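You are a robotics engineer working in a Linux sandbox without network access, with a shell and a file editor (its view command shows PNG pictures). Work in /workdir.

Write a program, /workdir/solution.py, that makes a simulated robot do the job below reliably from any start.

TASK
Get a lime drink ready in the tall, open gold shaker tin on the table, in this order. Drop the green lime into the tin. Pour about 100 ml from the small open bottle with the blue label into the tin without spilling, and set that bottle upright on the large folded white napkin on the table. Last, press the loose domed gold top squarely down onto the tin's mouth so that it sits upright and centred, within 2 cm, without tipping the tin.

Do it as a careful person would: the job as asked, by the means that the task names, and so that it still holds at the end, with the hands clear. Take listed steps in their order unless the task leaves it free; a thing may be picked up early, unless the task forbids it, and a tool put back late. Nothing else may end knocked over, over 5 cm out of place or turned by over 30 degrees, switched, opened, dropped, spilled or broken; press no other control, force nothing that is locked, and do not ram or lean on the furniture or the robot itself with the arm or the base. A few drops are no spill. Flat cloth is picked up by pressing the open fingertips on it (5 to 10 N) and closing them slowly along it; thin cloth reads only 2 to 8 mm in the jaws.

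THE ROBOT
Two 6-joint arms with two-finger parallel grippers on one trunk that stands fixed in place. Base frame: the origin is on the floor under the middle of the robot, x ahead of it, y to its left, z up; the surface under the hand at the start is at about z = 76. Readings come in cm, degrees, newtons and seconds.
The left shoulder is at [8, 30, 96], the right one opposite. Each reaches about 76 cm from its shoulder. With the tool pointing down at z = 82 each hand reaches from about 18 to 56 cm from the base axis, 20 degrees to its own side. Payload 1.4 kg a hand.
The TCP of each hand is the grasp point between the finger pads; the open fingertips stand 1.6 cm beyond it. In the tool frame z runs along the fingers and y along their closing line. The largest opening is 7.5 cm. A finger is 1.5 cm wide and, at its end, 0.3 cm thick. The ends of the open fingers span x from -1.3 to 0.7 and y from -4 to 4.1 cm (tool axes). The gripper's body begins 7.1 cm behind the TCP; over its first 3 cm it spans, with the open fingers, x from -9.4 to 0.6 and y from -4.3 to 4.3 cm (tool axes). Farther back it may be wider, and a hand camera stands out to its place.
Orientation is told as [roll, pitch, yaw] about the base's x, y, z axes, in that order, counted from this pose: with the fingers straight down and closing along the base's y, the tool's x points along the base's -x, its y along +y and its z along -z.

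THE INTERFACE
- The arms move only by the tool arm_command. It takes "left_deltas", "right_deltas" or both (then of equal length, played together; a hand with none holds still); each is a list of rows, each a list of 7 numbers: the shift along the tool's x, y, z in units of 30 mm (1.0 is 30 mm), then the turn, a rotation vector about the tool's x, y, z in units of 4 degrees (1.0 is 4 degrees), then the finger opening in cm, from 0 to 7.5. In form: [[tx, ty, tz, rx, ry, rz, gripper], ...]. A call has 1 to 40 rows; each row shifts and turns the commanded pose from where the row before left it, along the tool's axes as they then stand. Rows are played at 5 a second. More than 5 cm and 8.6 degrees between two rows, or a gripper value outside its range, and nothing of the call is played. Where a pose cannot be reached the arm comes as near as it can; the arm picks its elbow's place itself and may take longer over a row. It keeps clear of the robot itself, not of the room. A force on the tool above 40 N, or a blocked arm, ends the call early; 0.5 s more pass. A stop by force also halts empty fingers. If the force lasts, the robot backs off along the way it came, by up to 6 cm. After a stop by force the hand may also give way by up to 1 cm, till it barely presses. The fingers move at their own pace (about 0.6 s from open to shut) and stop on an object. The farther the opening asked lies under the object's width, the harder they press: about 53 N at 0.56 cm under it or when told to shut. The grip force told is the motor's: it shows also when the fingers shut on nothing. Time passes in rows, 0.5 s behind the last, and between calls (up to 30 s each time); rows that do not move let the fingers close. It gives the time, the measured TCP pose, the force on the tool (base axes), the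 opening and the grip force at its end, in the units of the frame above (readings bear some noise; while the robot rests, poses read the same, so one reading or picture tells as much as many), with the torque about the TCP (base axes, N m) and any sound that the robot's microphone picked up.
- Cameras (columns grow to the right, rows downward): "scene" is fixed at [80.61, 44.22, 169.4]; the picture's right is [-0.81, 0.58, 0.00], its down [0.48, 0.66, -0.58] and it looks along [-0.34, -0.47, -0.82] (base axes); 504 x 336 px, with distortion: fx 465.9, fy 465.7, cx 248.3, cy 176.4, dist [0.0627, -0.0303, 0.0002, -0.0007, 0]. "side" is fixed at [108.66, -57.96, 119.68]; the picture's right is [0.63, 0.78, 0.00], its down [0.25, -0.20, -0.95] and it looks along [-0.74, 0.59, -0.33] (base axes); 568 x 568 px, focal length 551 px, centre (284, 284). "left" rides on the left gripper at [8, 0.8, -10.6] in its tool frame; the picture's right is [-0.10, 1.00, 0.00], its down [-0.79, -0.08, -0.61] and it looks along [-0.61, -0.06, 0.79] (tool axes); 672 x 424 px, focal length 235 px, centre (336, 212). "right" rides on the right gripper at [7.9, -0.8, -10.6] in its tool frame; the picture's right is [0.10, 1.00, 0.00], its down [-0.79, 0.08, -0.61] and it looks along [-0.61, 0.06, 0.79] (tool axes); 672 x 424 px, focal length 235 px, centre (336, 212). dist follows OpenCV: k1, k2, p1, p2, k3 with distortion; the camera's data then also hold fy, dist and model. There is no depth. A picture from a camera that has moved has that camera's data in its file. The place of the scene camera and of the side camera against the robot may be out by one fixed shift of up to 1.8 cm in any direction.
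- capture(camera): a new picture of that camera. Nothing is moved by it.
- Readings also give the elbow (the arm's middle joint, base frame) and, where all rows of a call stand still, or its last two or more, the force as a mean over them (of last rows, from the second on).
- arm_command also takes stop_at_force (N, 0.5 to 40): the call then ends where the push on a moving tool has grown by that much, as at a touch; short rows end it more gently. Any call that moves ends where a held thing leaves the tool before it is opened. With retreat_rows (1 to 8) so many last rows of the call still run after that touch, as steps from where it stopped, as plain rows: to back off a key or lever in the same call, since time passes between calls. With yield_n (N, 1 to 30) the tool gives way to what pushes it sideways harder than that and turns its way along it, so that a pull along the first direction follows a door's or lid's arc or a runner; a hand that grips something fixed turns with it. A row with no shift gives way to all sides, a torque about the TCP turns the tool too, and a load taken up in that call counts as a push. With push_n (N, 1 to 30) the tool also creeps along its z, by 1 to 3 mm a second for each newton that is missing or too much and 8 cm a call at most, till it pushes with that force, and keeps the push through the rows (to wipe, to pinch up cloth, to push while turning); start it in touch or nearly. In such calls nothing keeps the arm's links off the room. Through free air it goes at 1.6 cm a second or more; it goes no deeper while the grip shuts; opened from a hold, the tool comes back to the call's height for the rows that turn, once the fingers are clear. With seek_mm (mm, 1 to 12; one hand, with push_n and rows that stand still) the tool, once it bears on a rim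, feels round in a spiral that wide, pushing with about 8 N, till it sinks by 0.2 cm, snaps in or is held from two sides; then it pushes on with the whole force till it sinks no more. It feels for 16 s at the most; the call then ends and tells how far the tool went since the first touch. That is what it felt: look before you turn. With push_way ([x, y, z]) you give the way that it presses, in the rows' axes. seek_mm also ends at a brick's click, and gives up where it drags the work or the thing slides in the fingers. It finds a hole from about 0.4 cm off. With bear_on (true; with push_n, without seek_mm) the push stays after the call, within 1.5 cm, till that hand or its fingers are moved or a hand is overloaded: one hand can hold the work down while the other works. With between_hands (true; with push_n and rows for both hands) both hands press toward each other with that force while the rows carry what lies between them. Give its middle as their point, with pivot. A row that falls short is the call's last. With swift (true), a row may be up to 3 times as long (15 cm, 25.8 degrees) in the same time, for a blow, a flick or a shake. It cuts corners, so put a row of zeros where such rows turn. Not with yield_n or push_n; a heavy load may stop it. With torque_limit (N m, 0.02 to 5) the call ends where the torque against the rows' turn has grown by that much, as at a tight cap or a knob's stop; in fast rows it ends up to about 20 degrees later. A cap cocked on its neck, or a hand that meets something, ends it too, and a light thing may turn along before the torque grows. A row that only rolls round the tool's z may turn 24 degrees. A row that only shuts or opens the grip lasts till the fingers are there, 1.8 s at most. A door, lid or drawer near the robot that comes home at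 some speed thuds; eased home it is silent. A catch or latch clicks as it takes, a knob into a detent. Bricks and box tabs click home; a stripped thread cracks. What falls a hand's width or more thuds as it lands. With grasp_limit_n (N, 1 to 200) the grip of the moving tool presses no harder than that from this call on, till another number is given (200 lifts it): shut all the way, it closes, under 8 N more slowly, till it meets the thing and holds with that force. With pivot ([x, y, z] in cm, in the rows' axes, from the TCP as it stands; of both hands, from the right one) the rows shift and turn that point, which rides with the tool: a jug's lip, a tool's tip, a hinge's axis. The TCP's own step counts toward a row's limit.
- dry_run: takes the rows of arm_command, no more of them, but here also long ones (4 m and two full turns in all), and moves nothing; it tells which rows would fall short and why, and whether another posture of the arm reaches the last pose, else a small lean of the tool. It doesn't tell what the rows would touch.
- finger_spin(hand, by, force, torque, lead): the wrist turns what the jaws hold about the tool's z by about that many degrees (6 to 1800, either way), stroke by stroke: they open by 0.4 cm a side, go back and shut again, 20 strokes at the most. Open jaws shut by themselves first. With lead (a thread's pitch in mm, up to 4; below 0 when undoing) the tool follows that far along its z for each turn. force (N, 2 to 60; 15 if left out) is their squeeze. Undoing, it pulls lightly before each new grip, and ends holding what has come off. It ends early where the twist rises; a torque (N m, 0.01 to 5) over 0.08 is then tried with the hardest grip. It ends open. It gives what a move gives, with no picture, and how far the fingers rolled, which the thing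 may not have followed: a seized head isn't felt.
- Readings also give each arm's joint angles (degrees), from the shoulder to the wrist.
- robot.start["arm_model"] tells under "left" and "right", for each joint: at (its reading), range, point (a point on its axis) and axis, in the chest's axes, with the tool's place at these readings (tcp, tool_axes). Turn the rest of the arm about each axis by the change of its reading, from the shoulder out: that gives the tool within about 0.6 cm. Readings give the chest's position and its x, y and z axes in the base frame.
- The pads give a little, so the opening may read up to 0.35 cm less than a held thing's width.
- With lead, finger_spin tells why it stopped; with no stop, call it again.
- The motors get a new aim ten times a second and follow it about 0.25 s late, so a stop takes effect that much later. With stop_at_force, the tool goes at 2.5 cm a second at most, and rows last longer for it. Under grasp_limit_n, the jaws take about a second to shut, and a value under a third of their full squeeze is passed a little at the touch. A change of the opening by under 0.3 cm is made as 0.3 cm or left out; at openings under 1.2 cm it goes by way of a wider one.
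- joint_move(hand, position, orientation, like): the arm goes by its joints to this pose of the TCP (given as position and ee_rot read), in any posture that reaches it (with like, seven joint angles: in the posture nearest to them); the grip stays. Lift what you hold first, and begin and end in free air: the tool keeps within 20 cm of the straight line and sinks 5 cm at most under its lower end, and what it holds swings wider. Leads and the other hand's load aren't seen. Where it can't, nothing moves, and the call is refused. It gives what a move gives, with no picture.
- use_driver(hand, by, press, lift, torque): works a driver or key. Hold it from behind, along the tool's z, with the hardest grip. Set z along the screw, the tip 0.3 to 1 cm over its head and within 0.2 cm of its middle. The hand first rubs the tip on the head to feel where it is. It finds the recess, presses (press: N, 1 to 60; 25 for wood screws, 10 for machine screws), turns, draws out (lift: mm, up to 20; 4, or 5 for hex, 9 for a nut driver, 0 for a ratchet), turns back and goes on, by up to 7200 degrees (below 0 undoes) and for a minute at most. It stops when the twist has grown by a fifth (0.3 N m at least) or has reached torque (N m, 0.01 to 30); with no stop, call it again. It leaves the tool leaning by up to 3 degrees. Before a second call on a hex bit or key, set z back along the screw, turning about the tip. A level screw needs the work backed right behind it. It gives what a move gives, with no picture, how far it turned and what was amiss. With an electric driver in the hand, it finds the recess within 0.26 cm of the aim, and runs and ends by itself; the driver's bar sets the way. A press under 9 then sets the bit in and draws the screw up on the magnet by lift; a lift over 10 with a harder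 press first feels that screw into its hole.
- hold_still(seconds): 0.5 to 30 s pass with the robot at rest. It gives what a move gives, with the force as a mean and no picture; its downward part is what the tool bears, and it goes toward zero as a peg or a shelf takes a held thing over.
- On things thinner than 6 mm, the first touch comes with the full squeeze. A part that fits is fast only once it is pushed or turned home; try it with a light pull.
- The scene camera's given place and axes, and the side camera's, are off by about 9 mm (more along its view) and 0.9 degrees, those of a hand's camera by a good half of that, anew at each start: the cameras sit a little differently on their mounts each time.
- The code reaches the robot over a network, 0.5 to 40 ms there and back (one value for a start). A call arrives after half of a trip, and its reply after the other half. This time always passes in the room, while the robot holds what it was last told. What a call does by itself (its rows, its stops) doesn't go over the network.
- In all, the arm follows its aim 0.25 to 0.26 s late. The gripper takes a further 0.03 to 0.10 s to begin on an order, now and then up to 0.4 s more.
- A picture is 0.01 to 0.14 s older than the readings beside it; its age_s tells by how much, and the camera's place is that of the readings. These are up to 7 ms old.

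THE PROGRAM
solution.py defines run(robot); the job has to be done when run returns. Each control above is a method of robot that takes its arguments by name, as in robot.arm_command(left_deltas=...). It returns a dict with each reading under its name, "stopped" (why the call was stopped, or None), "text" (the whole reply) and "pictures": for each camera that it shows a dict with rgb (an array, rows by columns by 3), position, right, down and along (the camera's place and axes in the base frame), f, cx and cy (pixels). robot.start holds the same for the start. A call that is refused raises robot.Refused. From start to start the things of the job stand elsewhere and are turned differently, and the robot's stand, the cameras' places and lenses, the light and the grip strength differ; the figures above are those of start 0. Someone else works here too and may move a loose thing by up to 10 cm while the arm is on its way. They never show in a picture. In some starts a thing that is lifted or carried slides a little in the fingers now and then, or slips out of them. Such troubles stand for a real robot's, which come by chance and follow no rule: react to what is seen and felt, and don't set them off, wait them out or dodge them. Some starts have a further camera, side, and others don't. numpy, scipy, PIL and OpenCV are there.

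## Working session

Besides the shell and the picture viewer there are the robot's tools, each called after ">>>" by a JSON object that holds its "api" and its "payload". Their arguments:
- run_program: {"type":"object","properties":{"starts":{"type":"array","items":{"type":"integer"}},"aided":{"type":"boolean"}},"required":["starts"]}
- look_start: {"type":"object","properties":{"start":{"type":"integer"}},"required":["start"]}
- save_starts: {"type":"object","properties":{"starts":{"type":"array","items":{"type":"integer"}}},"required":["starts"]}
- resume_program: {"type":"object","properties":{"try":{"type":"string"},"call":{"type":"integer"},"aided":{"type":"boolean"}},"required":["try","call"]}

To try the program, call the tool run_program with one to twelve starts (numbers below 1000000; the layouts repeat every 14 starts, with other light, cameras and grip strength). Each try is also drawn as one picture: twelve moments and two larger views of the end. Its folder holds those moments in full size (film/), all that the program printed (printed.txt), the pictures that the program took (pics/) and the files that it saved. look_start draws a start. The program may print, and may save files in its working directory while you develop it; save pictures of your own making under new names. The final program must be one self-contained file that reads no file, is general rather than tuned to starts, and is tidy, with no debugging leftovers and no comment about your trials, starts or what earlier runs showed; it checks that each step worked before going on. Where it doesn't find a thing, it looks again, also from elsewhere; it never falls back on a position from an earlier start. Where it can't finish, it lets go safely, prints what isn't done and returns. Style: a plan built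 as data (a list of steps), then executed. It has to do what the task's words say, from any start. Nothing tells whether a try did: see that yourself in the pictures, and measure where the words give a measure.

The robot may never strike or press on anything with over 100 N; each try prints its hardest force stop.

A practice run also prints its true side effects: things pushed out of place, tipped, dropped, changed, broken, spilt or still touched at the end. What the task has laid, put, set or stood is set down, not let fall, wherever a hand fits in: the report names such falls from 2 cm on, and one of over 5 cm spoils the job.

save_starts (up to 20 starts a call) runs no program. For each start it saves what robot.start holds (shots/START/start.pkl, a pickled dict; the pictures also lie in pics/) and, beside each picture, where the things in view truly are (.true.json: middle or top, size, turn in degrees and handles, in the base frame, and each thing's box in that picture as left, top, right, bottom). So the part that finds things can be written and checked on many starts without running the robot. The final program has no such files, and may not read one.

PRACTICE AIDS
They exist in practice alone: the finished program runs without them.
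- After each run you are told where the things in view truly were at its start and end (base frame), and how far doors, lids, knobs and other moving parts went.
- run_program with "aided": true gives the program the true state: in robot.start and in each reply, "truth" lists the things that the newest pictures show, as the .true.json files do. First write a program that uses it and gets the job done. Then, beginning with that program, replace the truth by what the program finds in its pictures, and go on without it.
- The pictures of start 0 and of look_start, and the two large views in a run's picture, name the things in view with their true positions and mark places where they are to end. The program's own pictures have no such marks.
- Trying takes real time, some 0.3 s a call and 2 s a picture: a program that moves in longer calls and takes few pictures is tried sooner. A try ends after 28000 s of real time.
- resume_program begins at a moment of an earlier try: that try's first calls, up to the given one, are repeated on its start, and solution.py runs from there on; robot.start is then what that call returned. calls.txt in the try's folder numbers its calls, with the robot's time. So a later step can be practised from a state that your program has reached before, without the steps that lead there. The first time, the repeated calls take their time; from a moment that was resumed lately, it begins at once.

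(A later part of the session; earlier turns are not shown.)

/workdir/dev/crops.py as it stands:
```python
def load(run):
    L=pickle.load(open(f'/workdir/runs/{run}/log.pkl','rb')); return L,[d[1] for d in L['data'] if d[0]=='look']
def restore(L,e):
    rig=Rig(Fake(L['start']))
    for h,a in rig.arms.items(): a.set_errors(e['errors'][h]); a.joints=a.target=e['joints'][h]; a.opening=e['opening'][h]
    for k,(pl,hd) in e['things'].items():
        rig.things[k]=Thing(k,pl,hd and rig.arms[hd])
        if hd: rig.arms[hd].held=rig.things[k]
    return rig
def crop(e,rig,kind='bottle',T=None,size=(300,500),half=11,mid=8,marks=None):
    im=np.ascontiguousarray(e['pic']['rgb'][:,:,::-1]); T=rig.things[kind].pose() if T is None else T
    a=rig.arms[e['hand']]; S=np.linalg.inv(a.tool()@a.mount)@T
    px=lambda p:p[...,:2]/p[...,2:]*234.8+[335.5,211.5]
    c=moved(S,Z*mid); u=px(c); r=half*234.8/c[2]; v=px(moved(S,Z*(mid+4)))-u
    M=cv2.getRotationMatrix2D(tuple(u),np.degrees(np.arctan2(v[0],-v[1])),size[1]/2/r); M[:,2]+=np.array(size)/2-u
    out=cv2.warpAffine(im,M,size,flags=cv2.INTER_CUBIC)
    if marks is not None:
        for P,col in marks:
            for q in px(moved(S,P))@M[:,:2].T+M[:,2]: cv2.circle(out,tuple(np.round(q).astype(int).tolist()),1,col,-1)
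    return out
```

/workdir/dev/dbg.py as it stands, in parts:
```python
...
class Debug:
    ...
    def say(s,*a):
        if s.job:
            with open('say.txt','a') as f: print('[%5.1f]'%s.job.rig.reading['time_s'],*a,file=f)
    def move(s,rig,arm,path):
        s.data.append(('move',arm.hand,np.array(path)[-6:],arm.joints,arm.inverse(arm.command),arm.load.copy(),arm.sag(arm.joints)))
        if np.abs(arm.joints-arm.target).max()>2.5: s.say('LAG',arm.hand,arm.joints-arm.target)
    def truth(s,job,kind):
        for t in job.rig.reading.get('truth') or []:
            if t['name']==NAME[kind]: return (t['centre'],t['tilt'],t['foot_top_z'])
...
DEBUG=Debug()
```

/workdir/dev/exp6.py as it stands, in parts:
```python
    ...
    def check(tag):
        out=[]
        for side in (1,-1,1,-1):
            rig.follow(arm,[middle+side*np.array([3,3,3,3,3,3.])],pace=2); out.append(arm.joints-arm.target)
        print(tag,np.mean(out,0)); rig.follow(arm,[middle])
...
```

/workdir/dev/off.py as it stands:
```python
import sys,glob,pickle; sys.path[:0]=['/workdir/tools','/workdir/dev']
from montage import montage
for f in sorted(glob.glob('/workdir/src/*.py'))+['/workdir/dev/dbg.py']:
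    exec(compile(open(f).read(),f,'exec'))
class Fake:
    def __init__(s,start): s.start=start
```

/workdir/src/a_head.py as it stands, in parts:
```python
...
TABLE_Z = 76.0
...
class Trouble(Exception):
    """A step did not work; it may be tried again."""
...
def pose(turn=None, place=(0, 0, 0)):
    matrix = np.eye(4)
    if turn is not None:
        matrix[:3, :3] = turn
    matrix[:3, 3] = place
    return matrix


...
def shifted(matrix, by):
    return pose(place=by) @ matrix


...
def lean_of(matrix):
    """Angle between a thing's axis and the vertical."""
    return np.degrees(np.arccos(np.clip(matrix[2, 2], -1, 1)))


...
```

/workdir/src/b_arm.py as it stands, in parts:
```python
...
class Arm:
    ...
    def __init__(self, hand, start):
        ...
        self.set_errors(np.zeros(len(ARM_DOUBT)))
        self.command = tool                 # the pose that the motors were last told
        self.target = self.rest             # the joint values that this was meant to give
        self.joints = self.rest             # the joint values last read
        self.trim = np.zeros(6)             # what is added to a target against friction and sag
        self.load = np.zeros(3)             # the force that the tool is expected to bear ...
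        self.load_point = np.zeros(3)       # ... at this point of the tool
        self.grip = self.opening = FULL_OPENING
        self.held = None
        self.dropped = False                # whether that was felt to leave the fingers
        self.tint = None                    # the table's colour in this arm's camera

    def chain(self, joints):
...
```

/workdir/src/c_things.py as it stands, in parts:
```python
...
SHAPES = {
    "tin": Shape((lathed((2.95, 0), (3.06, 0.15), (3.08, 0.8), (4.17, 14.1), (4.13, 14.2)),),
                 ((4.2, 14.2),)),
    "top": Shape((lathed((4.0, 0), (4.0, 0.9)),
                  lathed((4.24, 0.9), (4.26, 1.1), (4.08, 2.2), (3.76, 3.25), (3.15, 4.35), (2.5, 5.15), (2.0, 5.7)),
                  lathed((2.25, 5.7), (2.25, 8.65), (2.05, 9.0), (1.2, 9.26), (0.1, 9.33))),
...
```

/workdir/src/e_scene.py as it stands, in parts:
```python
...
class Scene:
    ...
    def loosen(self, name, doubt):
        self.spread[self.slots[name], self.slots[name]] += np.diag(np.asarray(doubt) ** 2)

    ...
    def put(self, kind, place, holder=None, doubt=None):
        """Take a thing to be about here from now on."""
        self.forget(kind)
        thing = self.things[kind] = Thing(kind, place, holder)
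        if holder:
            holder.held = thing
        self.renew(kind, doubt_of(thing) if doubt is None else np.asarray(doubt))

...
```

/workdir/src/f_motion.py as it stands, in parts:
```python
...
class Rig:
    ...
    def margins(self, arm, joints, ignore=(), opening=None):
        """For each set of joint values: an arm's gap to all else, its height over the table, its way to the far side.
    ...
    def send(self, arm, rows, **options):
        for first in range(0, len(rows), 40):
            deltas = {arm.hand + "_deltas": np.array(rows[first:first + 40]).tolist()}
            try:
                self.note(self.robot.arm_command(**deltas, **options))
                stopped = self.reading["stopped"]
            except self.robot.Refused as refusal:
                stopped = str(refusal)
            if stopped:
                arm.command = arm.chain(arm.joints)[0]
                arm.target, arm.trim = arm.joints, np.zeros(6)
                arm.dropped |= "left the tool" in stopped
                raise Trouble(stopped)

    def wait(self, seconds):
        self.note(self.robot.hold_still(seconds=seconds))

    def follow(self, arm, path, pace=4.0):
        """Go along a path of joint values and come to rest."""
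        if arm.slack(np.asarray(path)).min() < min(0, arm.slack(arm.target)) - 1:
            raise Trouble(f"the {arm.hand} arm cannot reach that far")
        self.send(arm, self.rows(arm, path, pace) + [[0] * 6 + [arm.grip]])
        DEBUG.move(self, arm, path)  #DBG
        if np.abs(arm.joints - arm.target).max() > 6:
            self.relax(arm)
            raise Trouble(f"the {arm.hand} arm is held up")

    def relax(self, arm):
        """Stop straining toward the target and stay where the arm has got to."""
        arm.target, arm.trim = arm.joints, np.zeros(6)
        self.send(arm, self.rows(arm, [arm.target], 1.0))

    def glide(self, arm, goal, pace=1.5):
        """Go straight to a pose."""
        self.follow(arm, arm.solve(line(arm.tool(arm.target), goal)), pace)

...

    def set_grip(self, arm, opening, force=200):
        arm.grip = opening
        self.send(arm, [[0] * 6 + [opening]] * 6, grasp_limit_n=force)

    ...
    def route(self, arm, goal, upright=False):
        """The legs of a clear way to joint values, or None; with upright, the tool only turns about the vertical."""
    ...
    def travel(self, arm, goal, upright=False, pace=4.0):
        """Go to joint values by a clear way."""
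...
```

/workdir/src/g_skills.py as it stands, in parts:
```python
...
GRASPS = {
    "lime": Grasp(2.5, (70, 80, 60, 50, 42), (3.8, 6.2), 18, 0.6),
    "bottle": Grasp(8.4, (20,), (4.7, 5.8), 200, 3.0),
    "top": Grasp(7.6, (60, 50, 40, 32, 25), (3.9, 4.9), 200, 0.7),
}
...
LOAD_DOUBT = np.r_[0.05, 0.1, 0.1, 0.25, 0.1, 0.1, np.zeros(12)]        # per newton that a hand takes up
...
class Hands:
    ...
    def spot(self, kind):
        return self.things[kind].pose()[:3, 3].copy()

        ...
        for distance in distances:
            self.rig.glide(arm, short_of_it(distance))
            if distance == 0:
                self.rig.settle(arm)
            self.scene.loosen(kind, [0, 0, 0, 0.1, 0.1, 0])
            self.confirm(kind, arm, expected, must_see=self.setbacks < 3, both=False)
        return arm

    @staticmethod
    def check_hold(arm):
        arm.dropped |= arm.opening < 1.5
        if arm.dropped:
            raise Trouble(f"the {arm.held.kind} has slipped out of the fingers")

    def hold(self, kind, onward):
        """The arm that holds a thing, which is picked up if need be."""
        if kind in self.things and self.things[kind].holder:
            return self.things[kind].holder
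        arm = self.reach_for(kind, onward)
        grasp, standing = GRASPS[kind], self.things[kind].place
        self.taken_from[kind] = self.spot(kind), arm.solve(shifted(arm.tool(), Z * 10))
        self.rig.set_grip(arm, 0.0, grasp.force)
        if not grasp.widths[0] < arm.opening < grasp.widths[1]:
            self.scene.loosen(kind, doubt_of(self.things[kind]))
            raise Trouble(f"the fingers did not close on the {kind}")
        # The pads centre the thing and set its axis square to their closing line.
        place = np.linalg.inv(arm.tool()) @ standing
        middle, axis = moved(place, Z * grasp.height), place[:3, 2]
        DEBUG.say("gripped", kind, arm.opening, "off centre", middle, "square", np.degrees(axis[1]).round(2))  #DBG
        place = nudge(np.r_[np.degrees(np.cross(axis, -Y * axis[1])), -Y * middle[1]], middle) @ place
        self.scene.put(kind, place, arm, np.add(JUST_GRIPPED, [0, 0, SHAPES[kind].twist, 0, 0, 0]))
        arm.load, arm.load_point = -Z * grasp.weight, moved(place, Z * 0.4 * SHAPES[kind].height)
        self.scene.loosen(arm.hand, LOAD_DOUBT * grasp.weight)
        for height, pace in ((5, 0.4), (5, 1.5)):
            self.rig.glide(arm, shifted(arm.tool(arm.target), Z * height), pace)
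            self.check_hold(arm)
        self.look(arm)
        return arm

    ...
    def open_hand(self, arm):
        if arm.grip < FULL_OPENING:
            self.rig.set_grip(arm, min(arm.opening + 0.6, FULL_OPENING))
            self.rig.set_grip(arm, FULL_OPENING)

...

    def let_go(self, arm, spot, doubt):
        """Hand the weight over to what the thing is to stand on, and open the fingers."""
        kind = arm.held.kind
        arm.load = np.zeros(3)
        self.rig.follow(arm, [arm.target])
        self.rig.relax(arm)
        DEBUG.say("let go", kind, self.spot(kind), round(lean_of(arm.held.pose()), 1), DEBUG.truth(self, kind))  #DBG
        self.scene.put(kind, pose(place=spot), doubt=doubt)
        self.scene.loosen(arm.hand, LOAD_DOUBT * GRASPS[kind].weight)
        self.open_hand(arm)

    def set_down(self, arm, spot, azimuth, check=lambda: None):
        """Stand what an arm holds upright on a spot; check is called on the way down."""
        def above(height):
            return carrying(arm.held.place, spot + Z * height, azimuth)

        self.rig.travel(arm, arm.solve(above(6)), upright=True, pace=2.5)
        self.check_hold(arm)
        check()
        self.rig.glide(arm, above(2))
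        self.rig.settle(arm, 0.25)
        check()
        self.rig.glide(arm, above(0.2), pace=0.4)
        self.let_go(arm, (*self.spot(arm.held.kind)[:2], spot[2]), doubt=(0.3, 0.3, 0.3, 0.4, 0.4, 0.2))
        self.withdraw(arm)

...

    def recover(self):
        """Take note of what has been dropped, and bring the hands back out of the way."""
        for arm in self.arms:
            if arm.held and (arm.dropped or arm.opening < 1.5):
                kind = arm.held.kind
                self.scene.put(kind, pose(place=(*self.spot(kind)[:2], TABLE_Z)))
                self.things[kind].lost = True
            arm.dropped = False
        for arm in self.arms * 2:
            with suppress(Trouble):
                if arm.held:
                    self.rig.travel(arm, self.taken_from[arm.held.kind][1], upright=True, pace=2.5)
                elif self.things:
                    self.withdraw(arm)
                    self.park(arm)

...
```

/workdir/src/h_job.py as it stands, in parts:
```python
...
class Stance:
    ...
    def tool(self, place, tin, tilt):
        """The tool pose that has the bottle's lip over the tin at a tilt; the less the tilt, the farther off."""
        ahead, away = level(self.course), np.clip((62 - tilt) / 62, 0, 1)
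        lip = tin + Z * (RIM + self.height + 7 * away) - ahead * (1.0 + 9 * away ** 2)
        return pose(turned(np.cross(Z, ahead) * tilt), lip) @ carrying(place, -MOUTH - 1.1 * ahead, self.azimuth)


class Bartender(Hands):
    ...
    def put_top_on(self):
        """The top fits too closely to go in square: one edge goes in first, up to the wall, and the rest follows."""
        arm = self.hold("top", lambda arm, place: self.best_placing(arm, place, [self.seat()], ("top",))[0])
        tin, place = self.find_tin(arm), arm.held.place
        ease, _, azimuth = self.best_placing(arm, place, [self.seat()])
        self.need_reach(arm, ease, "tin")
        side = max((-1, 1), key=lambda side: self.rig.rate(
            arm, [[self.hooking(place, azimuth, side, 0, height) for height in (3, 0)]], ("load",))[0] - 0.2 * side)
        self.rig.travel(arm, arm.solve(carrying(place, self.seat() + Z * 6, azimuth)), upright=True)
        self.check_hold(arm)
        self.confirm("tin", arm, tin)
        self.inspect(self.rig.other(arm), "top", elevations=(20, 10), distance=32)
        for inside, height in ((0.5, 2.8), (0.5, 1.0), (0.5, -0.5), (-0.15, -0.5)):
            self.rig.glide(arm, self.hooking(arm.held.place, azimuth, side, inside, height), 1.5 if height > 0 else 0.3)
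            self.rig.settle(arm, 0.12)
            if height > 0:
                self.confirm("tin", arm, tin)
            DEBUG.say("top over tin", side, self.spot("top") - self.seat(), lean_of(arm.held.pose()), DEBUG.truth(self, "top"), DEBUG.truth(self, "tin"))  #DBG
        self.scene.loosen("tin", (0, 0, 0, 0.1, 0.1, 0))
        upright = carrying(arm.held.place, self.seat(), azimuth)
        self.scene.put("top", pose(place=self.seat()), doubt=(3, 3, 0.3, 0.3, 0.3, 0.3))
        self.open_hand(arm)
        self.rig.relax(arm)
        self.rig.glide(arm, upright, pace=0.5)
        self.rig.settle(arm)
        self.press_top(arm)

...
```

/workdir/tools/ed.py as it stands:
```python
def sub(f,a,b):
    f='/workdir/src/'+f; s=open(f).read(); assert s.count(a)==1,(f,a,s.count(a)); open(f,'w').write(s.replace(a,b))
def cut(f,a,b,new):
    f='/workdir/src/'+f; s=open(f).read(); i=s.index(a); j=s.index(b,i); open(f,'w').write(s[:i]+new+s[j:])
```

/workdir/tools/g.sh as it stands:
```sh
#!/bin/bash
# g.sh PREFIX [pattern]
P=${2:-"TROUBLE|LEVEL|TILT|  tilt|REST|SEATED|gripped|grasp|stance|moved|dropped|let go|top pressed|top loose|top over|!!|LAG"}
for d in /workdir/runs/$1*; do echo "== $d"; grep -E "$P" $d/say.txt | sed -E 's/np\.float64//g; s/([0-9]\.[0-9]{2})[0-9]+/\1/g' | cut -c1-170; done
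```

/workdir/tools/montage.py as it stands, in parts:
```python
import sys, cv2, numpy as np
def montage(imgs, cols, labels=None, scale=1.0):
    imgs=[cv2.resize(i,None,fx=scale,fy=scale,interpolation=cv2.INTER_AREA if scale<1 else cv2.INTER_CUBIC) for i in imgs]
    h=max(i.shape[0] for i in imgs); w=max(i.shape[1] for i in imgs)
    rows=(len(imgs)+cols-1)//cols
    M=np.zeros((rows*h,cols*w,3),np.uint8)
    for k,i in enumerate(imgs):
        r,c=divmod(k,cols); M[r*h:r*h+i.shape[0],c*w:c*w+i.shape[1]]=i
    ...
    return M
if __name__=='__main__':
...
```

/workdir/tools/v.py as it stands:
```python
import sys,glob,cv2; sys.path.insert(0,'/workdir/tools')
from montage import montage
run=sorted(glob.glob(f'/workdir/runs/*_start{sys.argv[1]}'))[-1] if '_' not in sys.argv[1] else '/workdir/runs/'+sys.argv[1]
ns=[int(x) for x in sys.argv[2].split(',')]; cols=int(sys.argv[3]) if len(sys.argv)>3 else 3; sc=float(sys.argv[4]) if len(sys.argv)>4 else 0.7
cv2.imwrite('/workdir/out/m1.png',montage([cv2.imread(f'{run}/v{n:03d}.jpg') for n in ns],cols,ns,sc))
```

View /workdir/runs/021_start7/film.png

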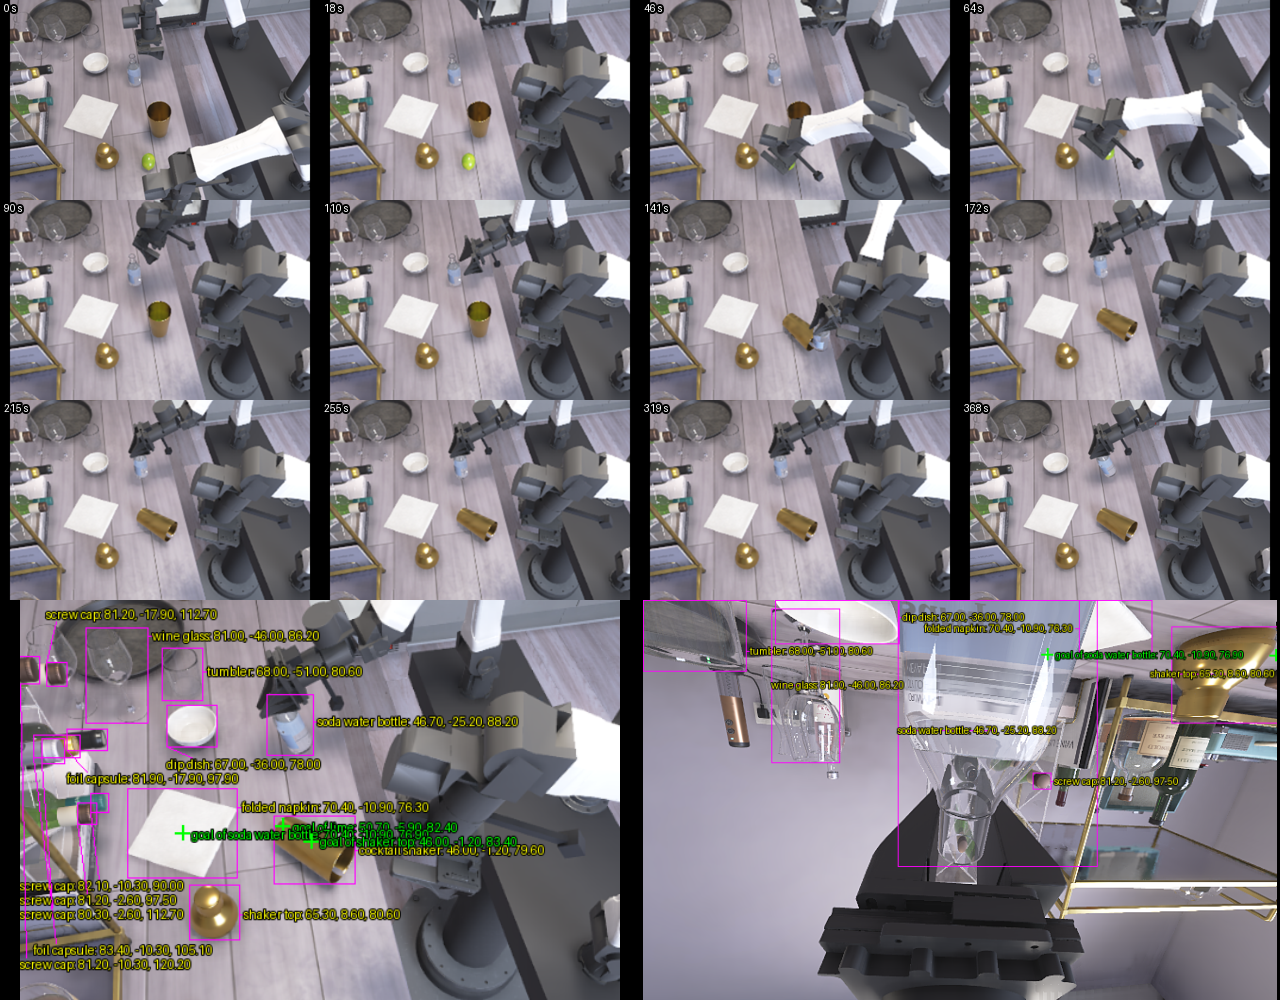

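```bash
cd /workdir && cat > dev/t33.py <<'E'
exec(open('/workdir/dev/off.py').read()); exec(open('/workdir/dev/crops.py').read())
L,looks=load('021_start7'); rig=restore(L,looks[30]); arm=rig.arms['right']
for n in (29,30,31,32,37):
    e=looks[n-1]; print(n,[(t['name'][:8],t['centre'],t['tilt']) for t in e['truth'] if 'soda' in t['name'] or 'cocktail' in t['name']], rig.arms['right'].tool(e['joints']['right'])[:3,3])
on=False
for d in L['data']:
    if d[0]=='look': on=d[1]['n']==31
    elif on and d[1]=='right': print('move',d[2][-1],arm.tool(d[2][-1])[:3,3],'read',d[3]-d[2][-1]); goal=d[2][-1]
arm.target=[d for d in L['data'][:[i for i,d in enumerate(L['data']) if d[0]=='look' and d[1]['n']==31][0]] if d[0]=='move' and d[1]=='right'][-1][2][-1]
rig.arms['left'].joints=rig.arms['left'].home
for leg in rig.route(arm,goal,True):
    print('leg'); m=rig.margins(arm,leg)
    for j,x in list(zip(leg,m))[::3]: print(arm.tool(j)[:3,3],x,j)
E
python3 dev/t33.py; python3 tools/v.py 021_start7 30,31,32,33 2 0.9
```

```text
29 [('cocktail', [44.9, 0.4, 83.1], 0), ('soda wat', [51.2, -24.8, 84.1], 0)] [ 50.9  -24.75  84.14]
30 [('cocktail', [44.9, 0.4, 83.1], 0), ('soda wat', [48.2, -24.8, 88.2], 1)] [ 50.77 -24.68  93.73]
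31 [('cocktail', [44.9, 0.4, 83.1], 0), ('soda wat', [48.3, -24.8, 88.2], 1)] [ 50.79 -24.68  93.77]
32 [('cocktail', [44.6, 2.2, 79.6], 86), ('soda wat', [39.1, 10.2, 89.7], 1)] [41.54 10.86 95.59]
37 [('cocktail', [46.0, -1.2, 79.6], 86), ('soda wat', [48.3, -24.5, 89.0], 1)] [ 50.97 -24.52  94.52]
move [ 45.84   7.64  96.29  14.11 -37.85  16.96] [ 45.38  -2.22 109.14] read [-0.08 -0.65  0.79 -0.54  0.57 -0.47]
move [ 58.24  27.22 103.6  -13.31 -36.39  16.12] [41.42 11.02 95.14] read [-0.29 -0.66  0.01  0.4   0.18  0.66]
leg
[ 50.66 -23.65  95.16] [11.01 11.01 17.57] [  8.75   5.24 135.18 -29.04  -1.68  -0.05]
[ 49.78 -20.08  97.49] [13.34 13.34 18.45] [ 15.61   1.81 132.37 -22.46  -8.44   2.55]
[ 48.9  -16.51  99.82] [11.22 15.67 19.34] [ 22.39  -0.03 128.03 -15.64 -15.11   5.23]
[ 48.02 -12.94 102.15] [ 8.9  18.   20.23] [ 28.92  -0.26 122.26  -8.67 -21.5    8.01]
[ 47.14  -9.37 104.48] [ 7.94 20.33 21.11] [ 35.06   1.01 115.1   -1.5  -27.47  10.89]
[ 46.26  -5.79 106.81] [ 8.69 22.66 22.  ] [ 40.71   3.66 106.51   6.02 -32.94  13.88]
[ 45.38  -2.22 109.14] [10.66 24.98 22.89] [ 45.84   7.64  96.29  14.11 -37.85  16.96]
leg
[ 45.1   -1.28 108.14] [ 9.8  23.98 23.17] [ 46.87   8.41  97.68  11.97 -37.87  16.99]
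[ 44.25   1.56 105.14] [ 6.8  20.98 24.02] [ 49.83  11.37 101.05   5.63 -37.83  16.98]
[ 43.4    4.4  102.14] [ 3.8  17.98 24.87] [ 52.58  15.24 103.22  -0.49 -37.61  16.85]
[42.55  7.24 99.14] [ 1.88 14.98 25.72] [ 55.14  19.92 104.2   -6.3  -37.2   16.61]
[41.7  10.07 96.14] [ 1.29 11.98 26.57] [ 57.5   25.3  103.96 -11.65 -36.62  16.26]
```

View /workdir/out/m1.png

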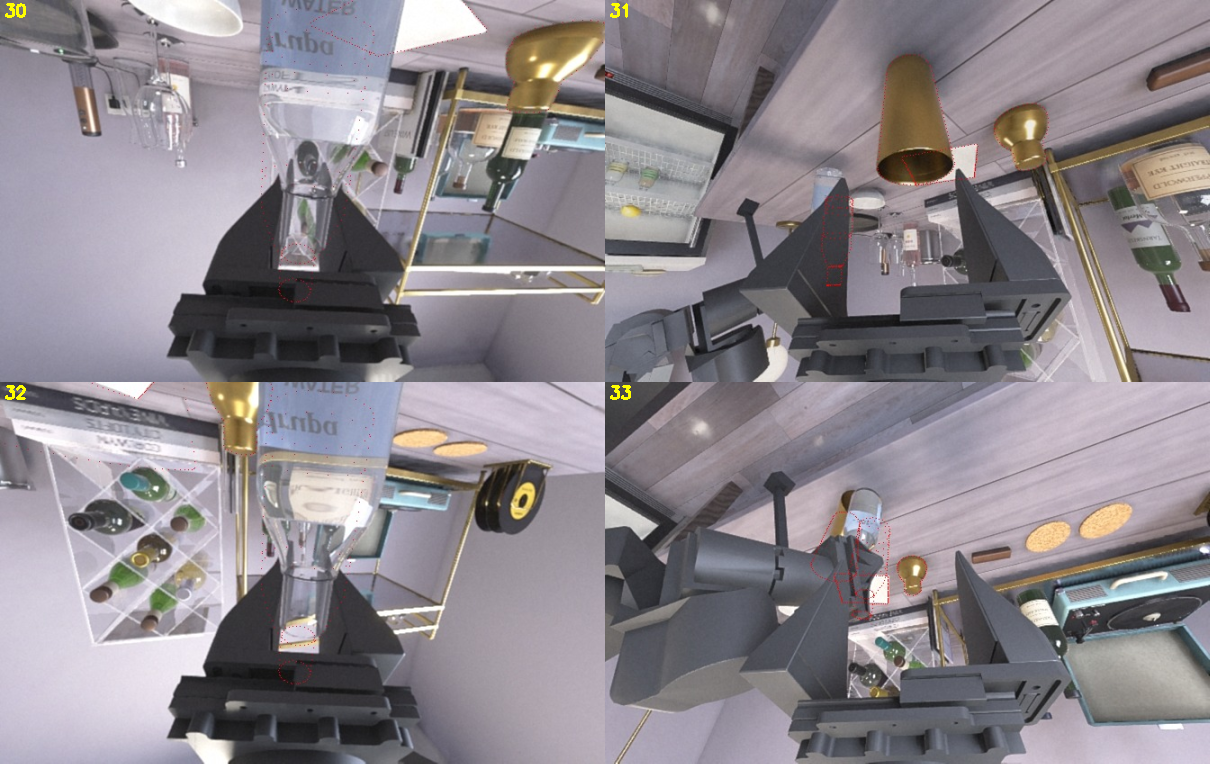

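```bash
cd /workdir && python3 - <<'E'
import sys; sys.path.insert(0,'/workdir/tools')
from ed import *
sub('b_arm.py','''        self.held = None
        self.dropped = False                # whether that was felt to leave the fingers
''','''        self.held = None
        self.width = 0.0                    # of what is held, where it was gripped
        self.slipped = False                # whether that has slid far in the fingers, or out of them
''')
f='f_motion.py'
sub(f,'''arm.dropped |= "left the tool" in stopped''','''arm.slipped |= "left the tool" in stopped''')
sub(f,'''        DEBUG.move(self, arm, path)  #DBG
''','''        DEBUG.move(self, arm, path)  #DBG
        if arm.held and not arm.slipped and arm.opening < arm.width - 0.7:
            arm.slipped = True
            raise Trouble(f"the {arm.held.kind} has slipped in the fingers")
''')
sub(f,'''    def set_grip(self''','''    def lower(self, arm, most):
        """Go down in short steps till the hand stays behind, which means that its load stands on something."""
        for _ in range(int(most / 0.5)):
            DEBUG.say("   lower", (arm.tool() - arm.tool(arm.target))[:3, 3])  #DBG
            if (arm.tool() - arm.tool(arm.target))[2, 3] > 0.8:
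                return
            self.glide(arm, shifted(arm.tool(arm.target), -0.5 * Z))

    def set_grip(self''')
f='g_skills.py'
cut(f,'''    @staticmethod
    def check_hold''','    def hold(self','')
sub(f,'''        arm.load, arm.load_point = -Z''','''        arm.width, arm.slipped = arm.opening, False
        arm.load, arm.load_point = -Z''')
sub(f,'''        for height, pace in ((5, 0.4), (5, 1.5)):
            self.rig.glide(arm, shifted(arm.tool(arm.target), Z * height), pace)
            self.check_hold(arm)
''','''        for height, pace in ((4, 0.4), (3, 0.6), (3, 1.5)):
            self.rig.glide(arm, shifted(arm.tool(arm.target), Z * height), pace)
''')
cut(f,'    def let_go(self','    def set_down(self','''    def let_go(self, arm, height):
        """Hand the weight over to what the thing stands on, which is so high, and open the fingers."""
        kind = arm.held.kind
        arm.load = np.zeros(3)
        self.rig.relax(arm)
        DEBUG.say("let go", kind, self.spot(kind), round(lean_of(arm.held.pose()), 1), DEBUG.truth(self, kind))  #DBG
        self.scene.put(kind, pose(place=(*self.spot(kind)[:2], height)), doubt=(0.3, 0.3, 0.3, 0.6, 0.6, 0.2))
        self.scene.loosen(arm.hand, LOAD_DOUBT * GRASPS[kind].weight)
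        self.open_hand(arm)

''')
sub(f,'''        self.check_hold(arm)
        check()
''','''        check()
''')
sub(f,'''        self.rig.glide(arm, above(0.2), pace=0.4)
        self.let_go(arm, (*self.spot(arm.held.kind)[:2], spot[2]), doubt=(0.3, 0.3, 0.3, 0.4, 0.4, 0.2))
''','''        self.rig.glide(arm, above(0.5), pace=0.4)
        self.rig.lower(arm, 3)
        self.let_go(arm, spot[2])
''')
cut(f,'    def recover(self','        for arm in self.arms * 2:','''    def abandon(self, arm):
        """Put what has slipped back where it came from, by feel, unless it has fallen; it must then be looked for."""
        thing, (spot, above) = arm.held, self.taken_from[arm.held.kind]
        with suppress(Trouble):
            self.rig.wait(1)
            if arm.opening > 1.5:
                if np.linalg.norm((self.spot(thing.kind) - spot)[:2]) > 2:
                    thing.place = thing.place @ pose(place=Z * (GRASPS[thing.kind].height - SHAPES[thing.kind].height))
                    self.rig.travel(arm, above, upright=True, pace=2.5)
                self.rig.lower(arm, arm.tool()[2, 3] - spot[2] - GRASPS[thing.kind].height + 2)
        self.let_go(arm, TABLE_Z)
        self.things[thing.kind].lost = True

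    def recover(self):
        """Deal with what has slipped, and bring the hands back out of the way."""
''')
sub(f,'''            with suppress(Trouble):
                if arm.held:
                    self.rig.travel''','''            with suppress(Trouble):
                if arm.held and arm.slipped:
                    self.abandon(arm)
                if arm.held:
                    self.rig.travel''')
s=open('/workdir/src/h_job.py').read(); import re
s=re.sub(r' *self\.check_hold\(arm\)\n','',s); open('/workdir/src/h_job.py','w').write(s)
E
grep -n "check_hold\|dropped" src/*.py; sed -i 's/top over/top over|lower/' tools/g.sh;  tools/g.sh 021_start[348] "TROUBLE|LEVEL|TILT|  tilt|REST|SEATED|moved|dropped|let go|top pressed|top loose|LAG"; python3 tools/build.py dev/dbg.py
```

```text
src/e_scene.py:108:            DEBUG.say("   ", "moved" if price < 20 else "dropped", kind, round(cost, 1), round(min(costs) - price, 1))  #DBG
== /workdir/runs/021_start3
[ 13.6]     dropped napkin 76.2 4.3
[ 96.4] LEVEL 168.53 0.97 [((166.0), (0.84)), ((170.0), (0.98)), ((169.0), (1.14))]
[156.2]   tilt 87.26 87.16
[160.3]   tilt 89.12 89.49
[164.1]   tilt 89.9 90.18
[167.6] TILT 90.26 90.17 99.19 ([47.8, 8.6, 97.9], 90, [94.1, 101.7])
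[179.7] REST 99.19 103.16 0.83
[198.0] let go bottle [ 67.92 -16.31  76.83] 0.0 ([68.0, -16.3, 84.8], 0, [76.6, 92.9])
[220.0]     dropped napkin 44.7 2.1
[297.4] top loose [-0.2   0.16 -0.03] 0.72 ([51.5, 0.0, 93.8], 0, [89.2, 98.4])
[301.7] top pressed [-2.0, 1.1, 4.0] ([51.5, 0.0, 93.8], 0, [89.2, 98.5]) ([51.5, 0.0, 83.1], 0, [76.0, 90.2])
[302.9] top pressed [-0.3, 0.4, 9.6] ([51.6, -0.1, 93.8], 0, [89.2, 98.5]) ([51.5, 0.0, 83.1], 0, [76.0, 90.2])
[304.0] top pressed [-3.8, 1.8, -0.8] ([51.6, -0.1, 93.8], 0, [89.2, 98.5]) ([51.5, 0.0, 83.1], 0, [76.0, 90.2])
[328.7] SEATED [-0.32  0.17  0.01] 0.41 ([51.6, 0.0, 93.8], 0, [89.2, 98.4]) ([51.5, 0.1, 83.1], 0, [76.0, 90.2])
== /workdir/runs/021_start4
[ 95.0] LEVEL 169.55 1.05 [((170.0), (0.94)), ((170.0), (1.08)), ((171.0), (1.13))]
[156.0]   tilt 87.15 87.74
[160.0]   tilt 88.6 89.39
[163.9]   tilt 89.36 89.97
[167.4] TILT 90.15 89.97 98.25 ([53.7, -12.0, 98.7], 90, [94.9, 102.5])
[173.3] LAG right [ 0.45  0.05  1.04 -3.32 -0.69 -0.67]
[179.1] REST 98.25 110.31 0.45
[192.5] let go bottle [ 76.26 -18.58  77.55] 1.1 ([75.6, -18.7, 84.9], 8, [76.4, 93.5])
[244.2]     moved top 13.3 0.1
[287.8] top loose [ 0.1   0.26 -0.11] 0.63 ([48.0, -5.0, 93.8], 0, [89.2, 98.4])
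[292.2] top pressed [-5.3, 3.3, 2.6] ([47.9, -5.1, 93.8], 0, [89.2, 98.5]) ([47.9, -5.0, 83.1], 0, [76.0, 90.2])
[293.3] top pressed [-3.4, 2.3, 6.9] ([47.9, -5.1, 93.8], 0, [89.2, 98.5]) ([47.9, -5.0, 83.1], 0, [76.0, 90.2])
[294.4] top pressed [-1.6, 1.8, 0.6] ([47.9, -5.1, 93.8], 0, [89.2, 98.5]) ([47.9, -5.0, 83.1], 0, [76.0, 90.2])
[313.8] SEATED [-0.05  0.07 -0.1 ] 1.03 ([47.9, -5.0, 93.8], 0, [89.2, 98.4]) ([47.9, -4.9, 83.1], 0, [76.0, 90.2])
== /workdir/runs/021_start8
[ 76.6]     moved lime 41.3 8.6
[101.6] LEVEL 204.47 0.76 [((204.0), (0.78)), ((204.0), (0.75)), ((204.0), (0.79))]
[166.3]   tilt 83.58 83.13
[170.5]   tilt 85.65 85.48
[174.4]   tilt 86.75 86.42
[177.9] TILT 86.57 86.42 98.43 ([59.0, -1.1, 97.2], 86, [92.8, 101.6])
[189.6] REST 98.43 97.23 0.56
[202.5] let go bottle [69.36 -3.65 77.04] 0.1 ([69.4, -3.6, 84.8], 0, [76.6, 92.9])
[226.9] TROUBLE press the top onto the tin the top is no longer where it was
[317.9] top loose [-0.07  0.29 -0.13] 0.36 ([51.9, 5.0, 93.8], 0, [89.2, 98.4])
[322.7] top pressed [1.5, -1.0, 4.6] ([51.9, 4.9, 93.8], 0, [89.2, 98.5]) ([52.0, 5.0, 83.1], 0, [76.0, 90.2])
[323.9] top pressed [-0.6, 0.5, 8.0] ([51.9, 4.9, 93.8], 0, [89.2, 98.5]) ([52.0, 5.0, 83.1], 0, [76.0, 90.2])
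[325.0] top pressed [-5.2, 2.1, 0.7] ([52.0, 4.9, 93.8], 0, [89.2, 98.5]) ([52.0, 5.0, 83.1], 0, [76.0, 90.2])
[344.7] SEATED [-0.15 -0.   -0.06] 0.92 ([52.0, 4.9, 93.8], 0, [89.2, 98.4]) ([52.0, 5.0, 83.1], 0, [76.0, 90.2])
solution.py 1763 lines
```

```bash
cd /workdir && grep -B6 -A3 TROUBLE runs/021_start8/say.txt | cut -c1-180
```

```text
[212.8] look 45 r tin[-0.1  0.1  0. ] nap[ 0.1  0.1 -0.1] bot[ 0.1  0.1 -0. ] | top 0.15/0.44
[220.3] look 46 l tin[-0.1  0.1 -0. ] top[-0.1  0.2  0.1] nap[ 0.1  0.1 -0.1] | 
[220.3] grasp top left 1 50 [-0.8  -0.01  0.6 ]
[224.1] look 47 l tin[-0.1  0.1 -0. ] top[-0.1  0.1  0.1] nap[ 0.1  0.1 -0.1] | 
[226.9]     found top [48.89 25.24 76.  ] 0.96
[226.9] look 48 l tin[-0.1  0.1 -0. ] nap[ 0.2  0.1 -0.1] bot[0.  0.  0.1] top[-0.2  0.2  0.1] | top 0.02/0.02 top 0.13/0.13 top 0.23/0.23 top 0.22/0.24 bot 0.49/0.74 bot 0.50/0.74
[226.9] TROUBLE press the top onto the tin the top is no longer where it was
[234.0] look 49 l tin[-0.1  0.1 -0. ] nap[ 0.2  0.1 -0.1] top[-0.2  0.2  0.1] | 
[234.0] grasp top left -2 50 [-0.8   0.02  0.6 ]
[237.8] look 50 l tin[-0.1  0.1 -0. ] nap[ 0.1  0.1 -0.1] top[-0.2  0.2  0.1] | 
```

>>> {"api": "run_program", "payload": {"starts": [7,9,10,11,12,13], "aided": true}}

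```text
start 7: the program ran to its end; ended at 332 s after 200 calls; force stops 0; side effects: none; picture: runs/022_start7/film.png
truly, at the start (base frame, cm): lime middle [50.9, 13.1, 78.3], turned -98.0 degrees; cocktail shaker middle [44.9, 0.5, 83.1], turned -84.0 degrees; soda water bottle middle [51.2, -24.8, 84.1], turned 70.0 degrees; folded napkin middle [70.4, -10.9, 76.3], turned 62.0 degrees; shaker top middle [65.3, 8.6, 80.6], turned -88.0 degrees; dip dish middle [67.0, -36.0, 78.0], turned -90.0 degrees; record brush middle [69.0, 30.0, 77.1], turned -98.0 degrees; coaster middle [69.0, 44.0, 76.3], turned -80.0 degrees; tumbler middle [68.0, -51.0, 80.6], turned -90.0 degrees; coaster middle [69.0, 56.0, 76.3], turned -90.0 degrees; wine glass middle [81.0, -46.0, 86.2], turned -90.0 degrees; foil capsule middle [81.9, -17.9, 97.9], turned 90.0 degrees
truly, at the end (base frame, cm): lime middle [44.9, 0.4, 79.7], turned -101.0 degrees; cocktail shaker middle [44.9, 0.4, 83.1], turned -84.0 degrees; soda water bottle middle [69.6, -11.0, 84.7], turned 82.0 degrees; folded napkin middle [70.4, -10.9, 76.3], turned 62.0 degrees; shaker top middle [44.8, 0.4, 93.8], turned -109.0 degrees
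About 103 of 198 ml have been poured.
The drink is ready.

start 9: the program ran to its end; ended at 369 s after 213 calls; force stops 0; side effects: none; picture: runs/022_start9/film.png
truly, at the start (base frame, cm): lime middle [48.7, 18.7, 78.3], turned -115.0 degrees; cocktail shaker middle [54.8, -2.7, 83.1], turned 158.0 degrees; soda water bottle middle [44.9, -18.0, 84.1], turned -142.0 degrees; folded napkin middle [74.2, -13.9, 76.3], turned 125.0 degrees; shaker top middle [62.0, 14.1, 80.6], turned 2.0 degrees; dip dish middle [72.0, -36.0, 78.0], turned -90.0 degrees; record brush middle [74.0, 30.0, 77.1], turned -98.0 degrees; coaster middle [74.0, 44.0, 76.3], turned -80.0 degrees; tumbler middle [73.0, -51.0, 80.6], turned -90.0 degrees; coaster middle [74.0, 56.0, 76.3], turned -90.0 degrees
truly, at the end (base frame, cm): lime middle [54.7, -2.8, 79.6], turned -43.0 degrees; cocktail shaker middle [54.8, -2.7, 83.1], turned 158.0 degrees; soda water bottle middle [73.2, -13.8, 84.7], turned -150.0 degrees; folded napkin middle [74.2, -13.9, 76.3], turned 125.0 degrees; shaker top middle [54.9, -2.8, 93.8], turned -19.0 degrees
truly, parts that move: middle table drawer slides from 0 (shut) to 330 (open) mm: 0 at the start, 0 to 0 on the way, 0 at the end; left table drawer slides from 0 (shut) to 330 (open) mm: 0 at the start, 0 to 0 on the way, 0 at the end
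About 103 of 188 ml have been poured.
The drink is ready.

start 10: the program ran to its end; ended at 359 s after 211 calls; force stops 0; side effects: none; picture: runs/022_start10/film.png
truly, at the start (base frame, cm): lime middle [42.8, 10.6, 78.3], turned 100.0 degrees; cocktail shaker middle [46.1, -9.0, 83.1], turned 79.0 degrees; soda water bottle middle [46.1, -24.6, 84.1], turned 159.0 degrees; folded napkin middle [68.6, -16.6, 76.3], turned -133.0 degrees; shaker top middle [57.7, 7.8, 80.6], turned -123.0 degrees; record brush middle [69.0, 25.0, 77.1], turned -98.0 degrees; coaster middle [69.0, 39.0, 76.3], turned -80.0 degrees; coaster middle [69.0, 51.0, 76.3], turned -90.0 degrees; dip dish middle [67.0, -41.0, 78.0], turned -90.0 degrees; middle table drawer middle [56.3, -5.0, 63.9], slid to 0.0 (shut 0.0, open 33.0)
truly, at the end (base frame, cm): lime middle [48.3, -2.7, 79.5], turned 170.0 degrees; cocktail shaker middle [48.4, -2.6, 83.1], turned 81.0 degrees; soda water bottle middle [67.6, -16.9, 84.7], turned 169.0 degrees; folded napkin middle [68.6, -16.6, 76.3], turned -133.0 degrees; shaker top middle [48.3, -2.7, 93.8], turned -126.0 degrees
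truly, parts that move: middle table drawer slides from 0 (shut) to 330 (open) mm: 0 at the start, 0 to 0 on the way, 0 at the end
About 96 of 177 ml have been poured.
The drink is ready.

start 11: the program ran to its end; ended at 319 s after 195 calls; force stops 0; side effects: none; picture: runs/022_start11/film.png
truly, at the start (base frame, cm): lime middle [41.0, 21.6, 78.3], turned 139.0 degrees; cocktail shaker middle [45.5, 0.6, 83.1], turned -18.0 degrees; soda water bottle middle [39.6, -24.8, 84.1], turned -121.0 degrees; folded napkin middle [63.7, -8.5, 76.3], turned -147.0 degrees; shaker top middle [62.9, 10.5, 80.6], turned -78.0 degrees; record brush middle [69.0, 30.0, 77.1], turned -98.0 degrees; coaster middle [69.0, 44.0, 76.3], turned -80.0 degrees; dip dish middle [67.0, -36.0, 78.0], turned -90.0 degrees; coaster middle [69.0, 56.0, 76.3], turned -90.0 degrees; middle table drawer middle [56.3, 0.0, 63.9], slid to 0.0 (shut 0.0, open 33.0); tumbler middle [68.0, -51.0, 80.6], turned -90.0 degrees
truly, at the end (base frame, cm): lime middle [45.6, 0.7, 79.6], turned 173.0 degrees; cocktail shaker middle [45.6, 0.6, 83.1], turned -18.0 degrees; soda water bottle middle [63.1, -8.7, 84.7], turned -144.0 degrees; folded napkin middle [63.7, -8.5, 76.3], turned -147.0 degrees; shaker top middle [45.5, 0.6, 93.8], turned -97.0 degrees
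truly, parts that move: middle table drawer slides from 0 (shut) to 330 (open) mm: 0 at the start, 0 to 0 on the way, 0 at the end
About 104 of 164 ml have been poured.
The drink is ready.

start 12: the program ran to its end; ended at 733 s after 448 calls; force stops 0; side effects: none; picture: runs/022_start12/film.png
truly, at the start (base frame, cm): lime middle [47.6, 23.5, 78.3], turned 35.0 degrees; cocktail shaker middle [63.9, -0.4, 83.1], turned -165.0 degrees; soda water bottle middle [49.5, -4.2, 84.1], turned 161.0 degrees; folded napkin middle [69.0, -20.0, 76.3], turned -90.0 degrees; shaker top middle [66.0, 14.2, 80.6], turned 142.0 degrees; dip dish middle [72.0, -36.0, 78.0], turned -90.0 degrees; record brush middle [74.0, 30.0, 77.1], turned -98.0 degrees; coaster middle [74.0, 44.0, 76.3], turned -80.0 degrees; tumbler middle [73.0, -51.0, 80.6], turned -90.0 degrees; coaster middle [74.0, 56.0, 76.3], turned -90.0 degrees
truly, at the end (base frame, cm): lime middle [63.8, -0.5, 79.5], turned 5.0 degrees; cocktail shaker middle [63.8, -0.4, 83.1], turned -166.0 degrees; soda water bottle middle [68.4, -20.0, 84.7], turned 139.0 degrees; folded napkin middle [69.0, -20.0, 76.3], turned -90.0 degrees; shaker top middle [63.8, -0.4, 93.8], turned 127.0 degrees
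truly, parts that move: middle table drawer slides from 0 (shut) to 330 (open) mm: 0 at the start, 0 to 0 on the way, 0 at the end; left table drawer slides from 0 (shut) to 330 (open) mm: 0 at the start, 0 to 0 on the way, 0 at the end
About 96 of 188 ml have been poured.
Could not yet press the top onto the tin: stopped in row 3 (left hand): the arm was blocked; the commanded pose is now the measured one.
Could not yet press the top onto the tin: the top cannot be seen.
Could not yet press the top onto the tin: the top cannot be seen.
Could not yet press the top onto the tin: stopped in row 3 (left hand): the arm was blocked; the commanded pose is now the measured one.
Could not yet press the top onto the tin: stopped in row 3 (left hand): the arm was blocked; the commanded pose is now the measured one.
Could not yet press the top onto the tin: stopped in row 3 (left hand): the arm was blocked; the commanded pose is now the measured one.
Not done: press the top onto the tin; bring the hands clear.

start 13: the program ran to its end; ended at 343 s after 201 calls; force stops 0; side effects: none; picture: runs/022_start13/film.png
truly, at the start (base frame, cm): lime middle [46.3, 1.1, 78.3], turned -50.0 degrees; cocktail shaker middle [54.8, -16.9, 83.1], turned -38.0 degrees; soda water bottle middle [54.6, -33.0, 84.1], turned 8.0 degrees; folded napkin middle [78.1, -19.0, 76.3], turned 83.0 degrees; shaker top middle [51.1, 18.5, 80.6], turned 154.0 degrees; dip dish middle [72.0, -41.0, 78.0], turned -90.0 degrees; record brush middle [74.0, 25.0, 77.1], turned -98.0 degrees; coaster middle [74.0, 39.0, 76.3], turned -80.0 degrees; coaster middle [74.0, 51.0, 76.3], turned -90.0 degrees; tumbler middle [73.0, -56.0, 80.6], turned -90.0 degrees
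truly, at the end (base frame, cm): lime middle [54.8, -17.0, 79.6], turned -60.0 degrees; cocktail shaker middle [54.8, -17.0, 83.1], turned -37.0 degrees; soda water bottle middle [77.1, -19.4, 84.7], turned 41.0 degrees; folded napkin middle [78.1, -19.0, 76.3], turned 83.0 degrees; shaker top middle [54.8, -17.0, 93.8], turned 119.0 degrees
truly, parts that move: middle table drawer slides from 0 (shut) to 330 (open) mm: 0 at the start, 0 to 0 on the way, 0 at the end; right table drawer slides from 0 (shut) to 330 (open) mm: 0 at the start, 0 to 0 on the way, 0 at the end; left table drawer slides from 0 (shut) to 330 (open) mm: 0 at the start, 0 to 0 on the way, 0 at the end
About 106 of 172 ml have been poured.
The drink is ready.
```

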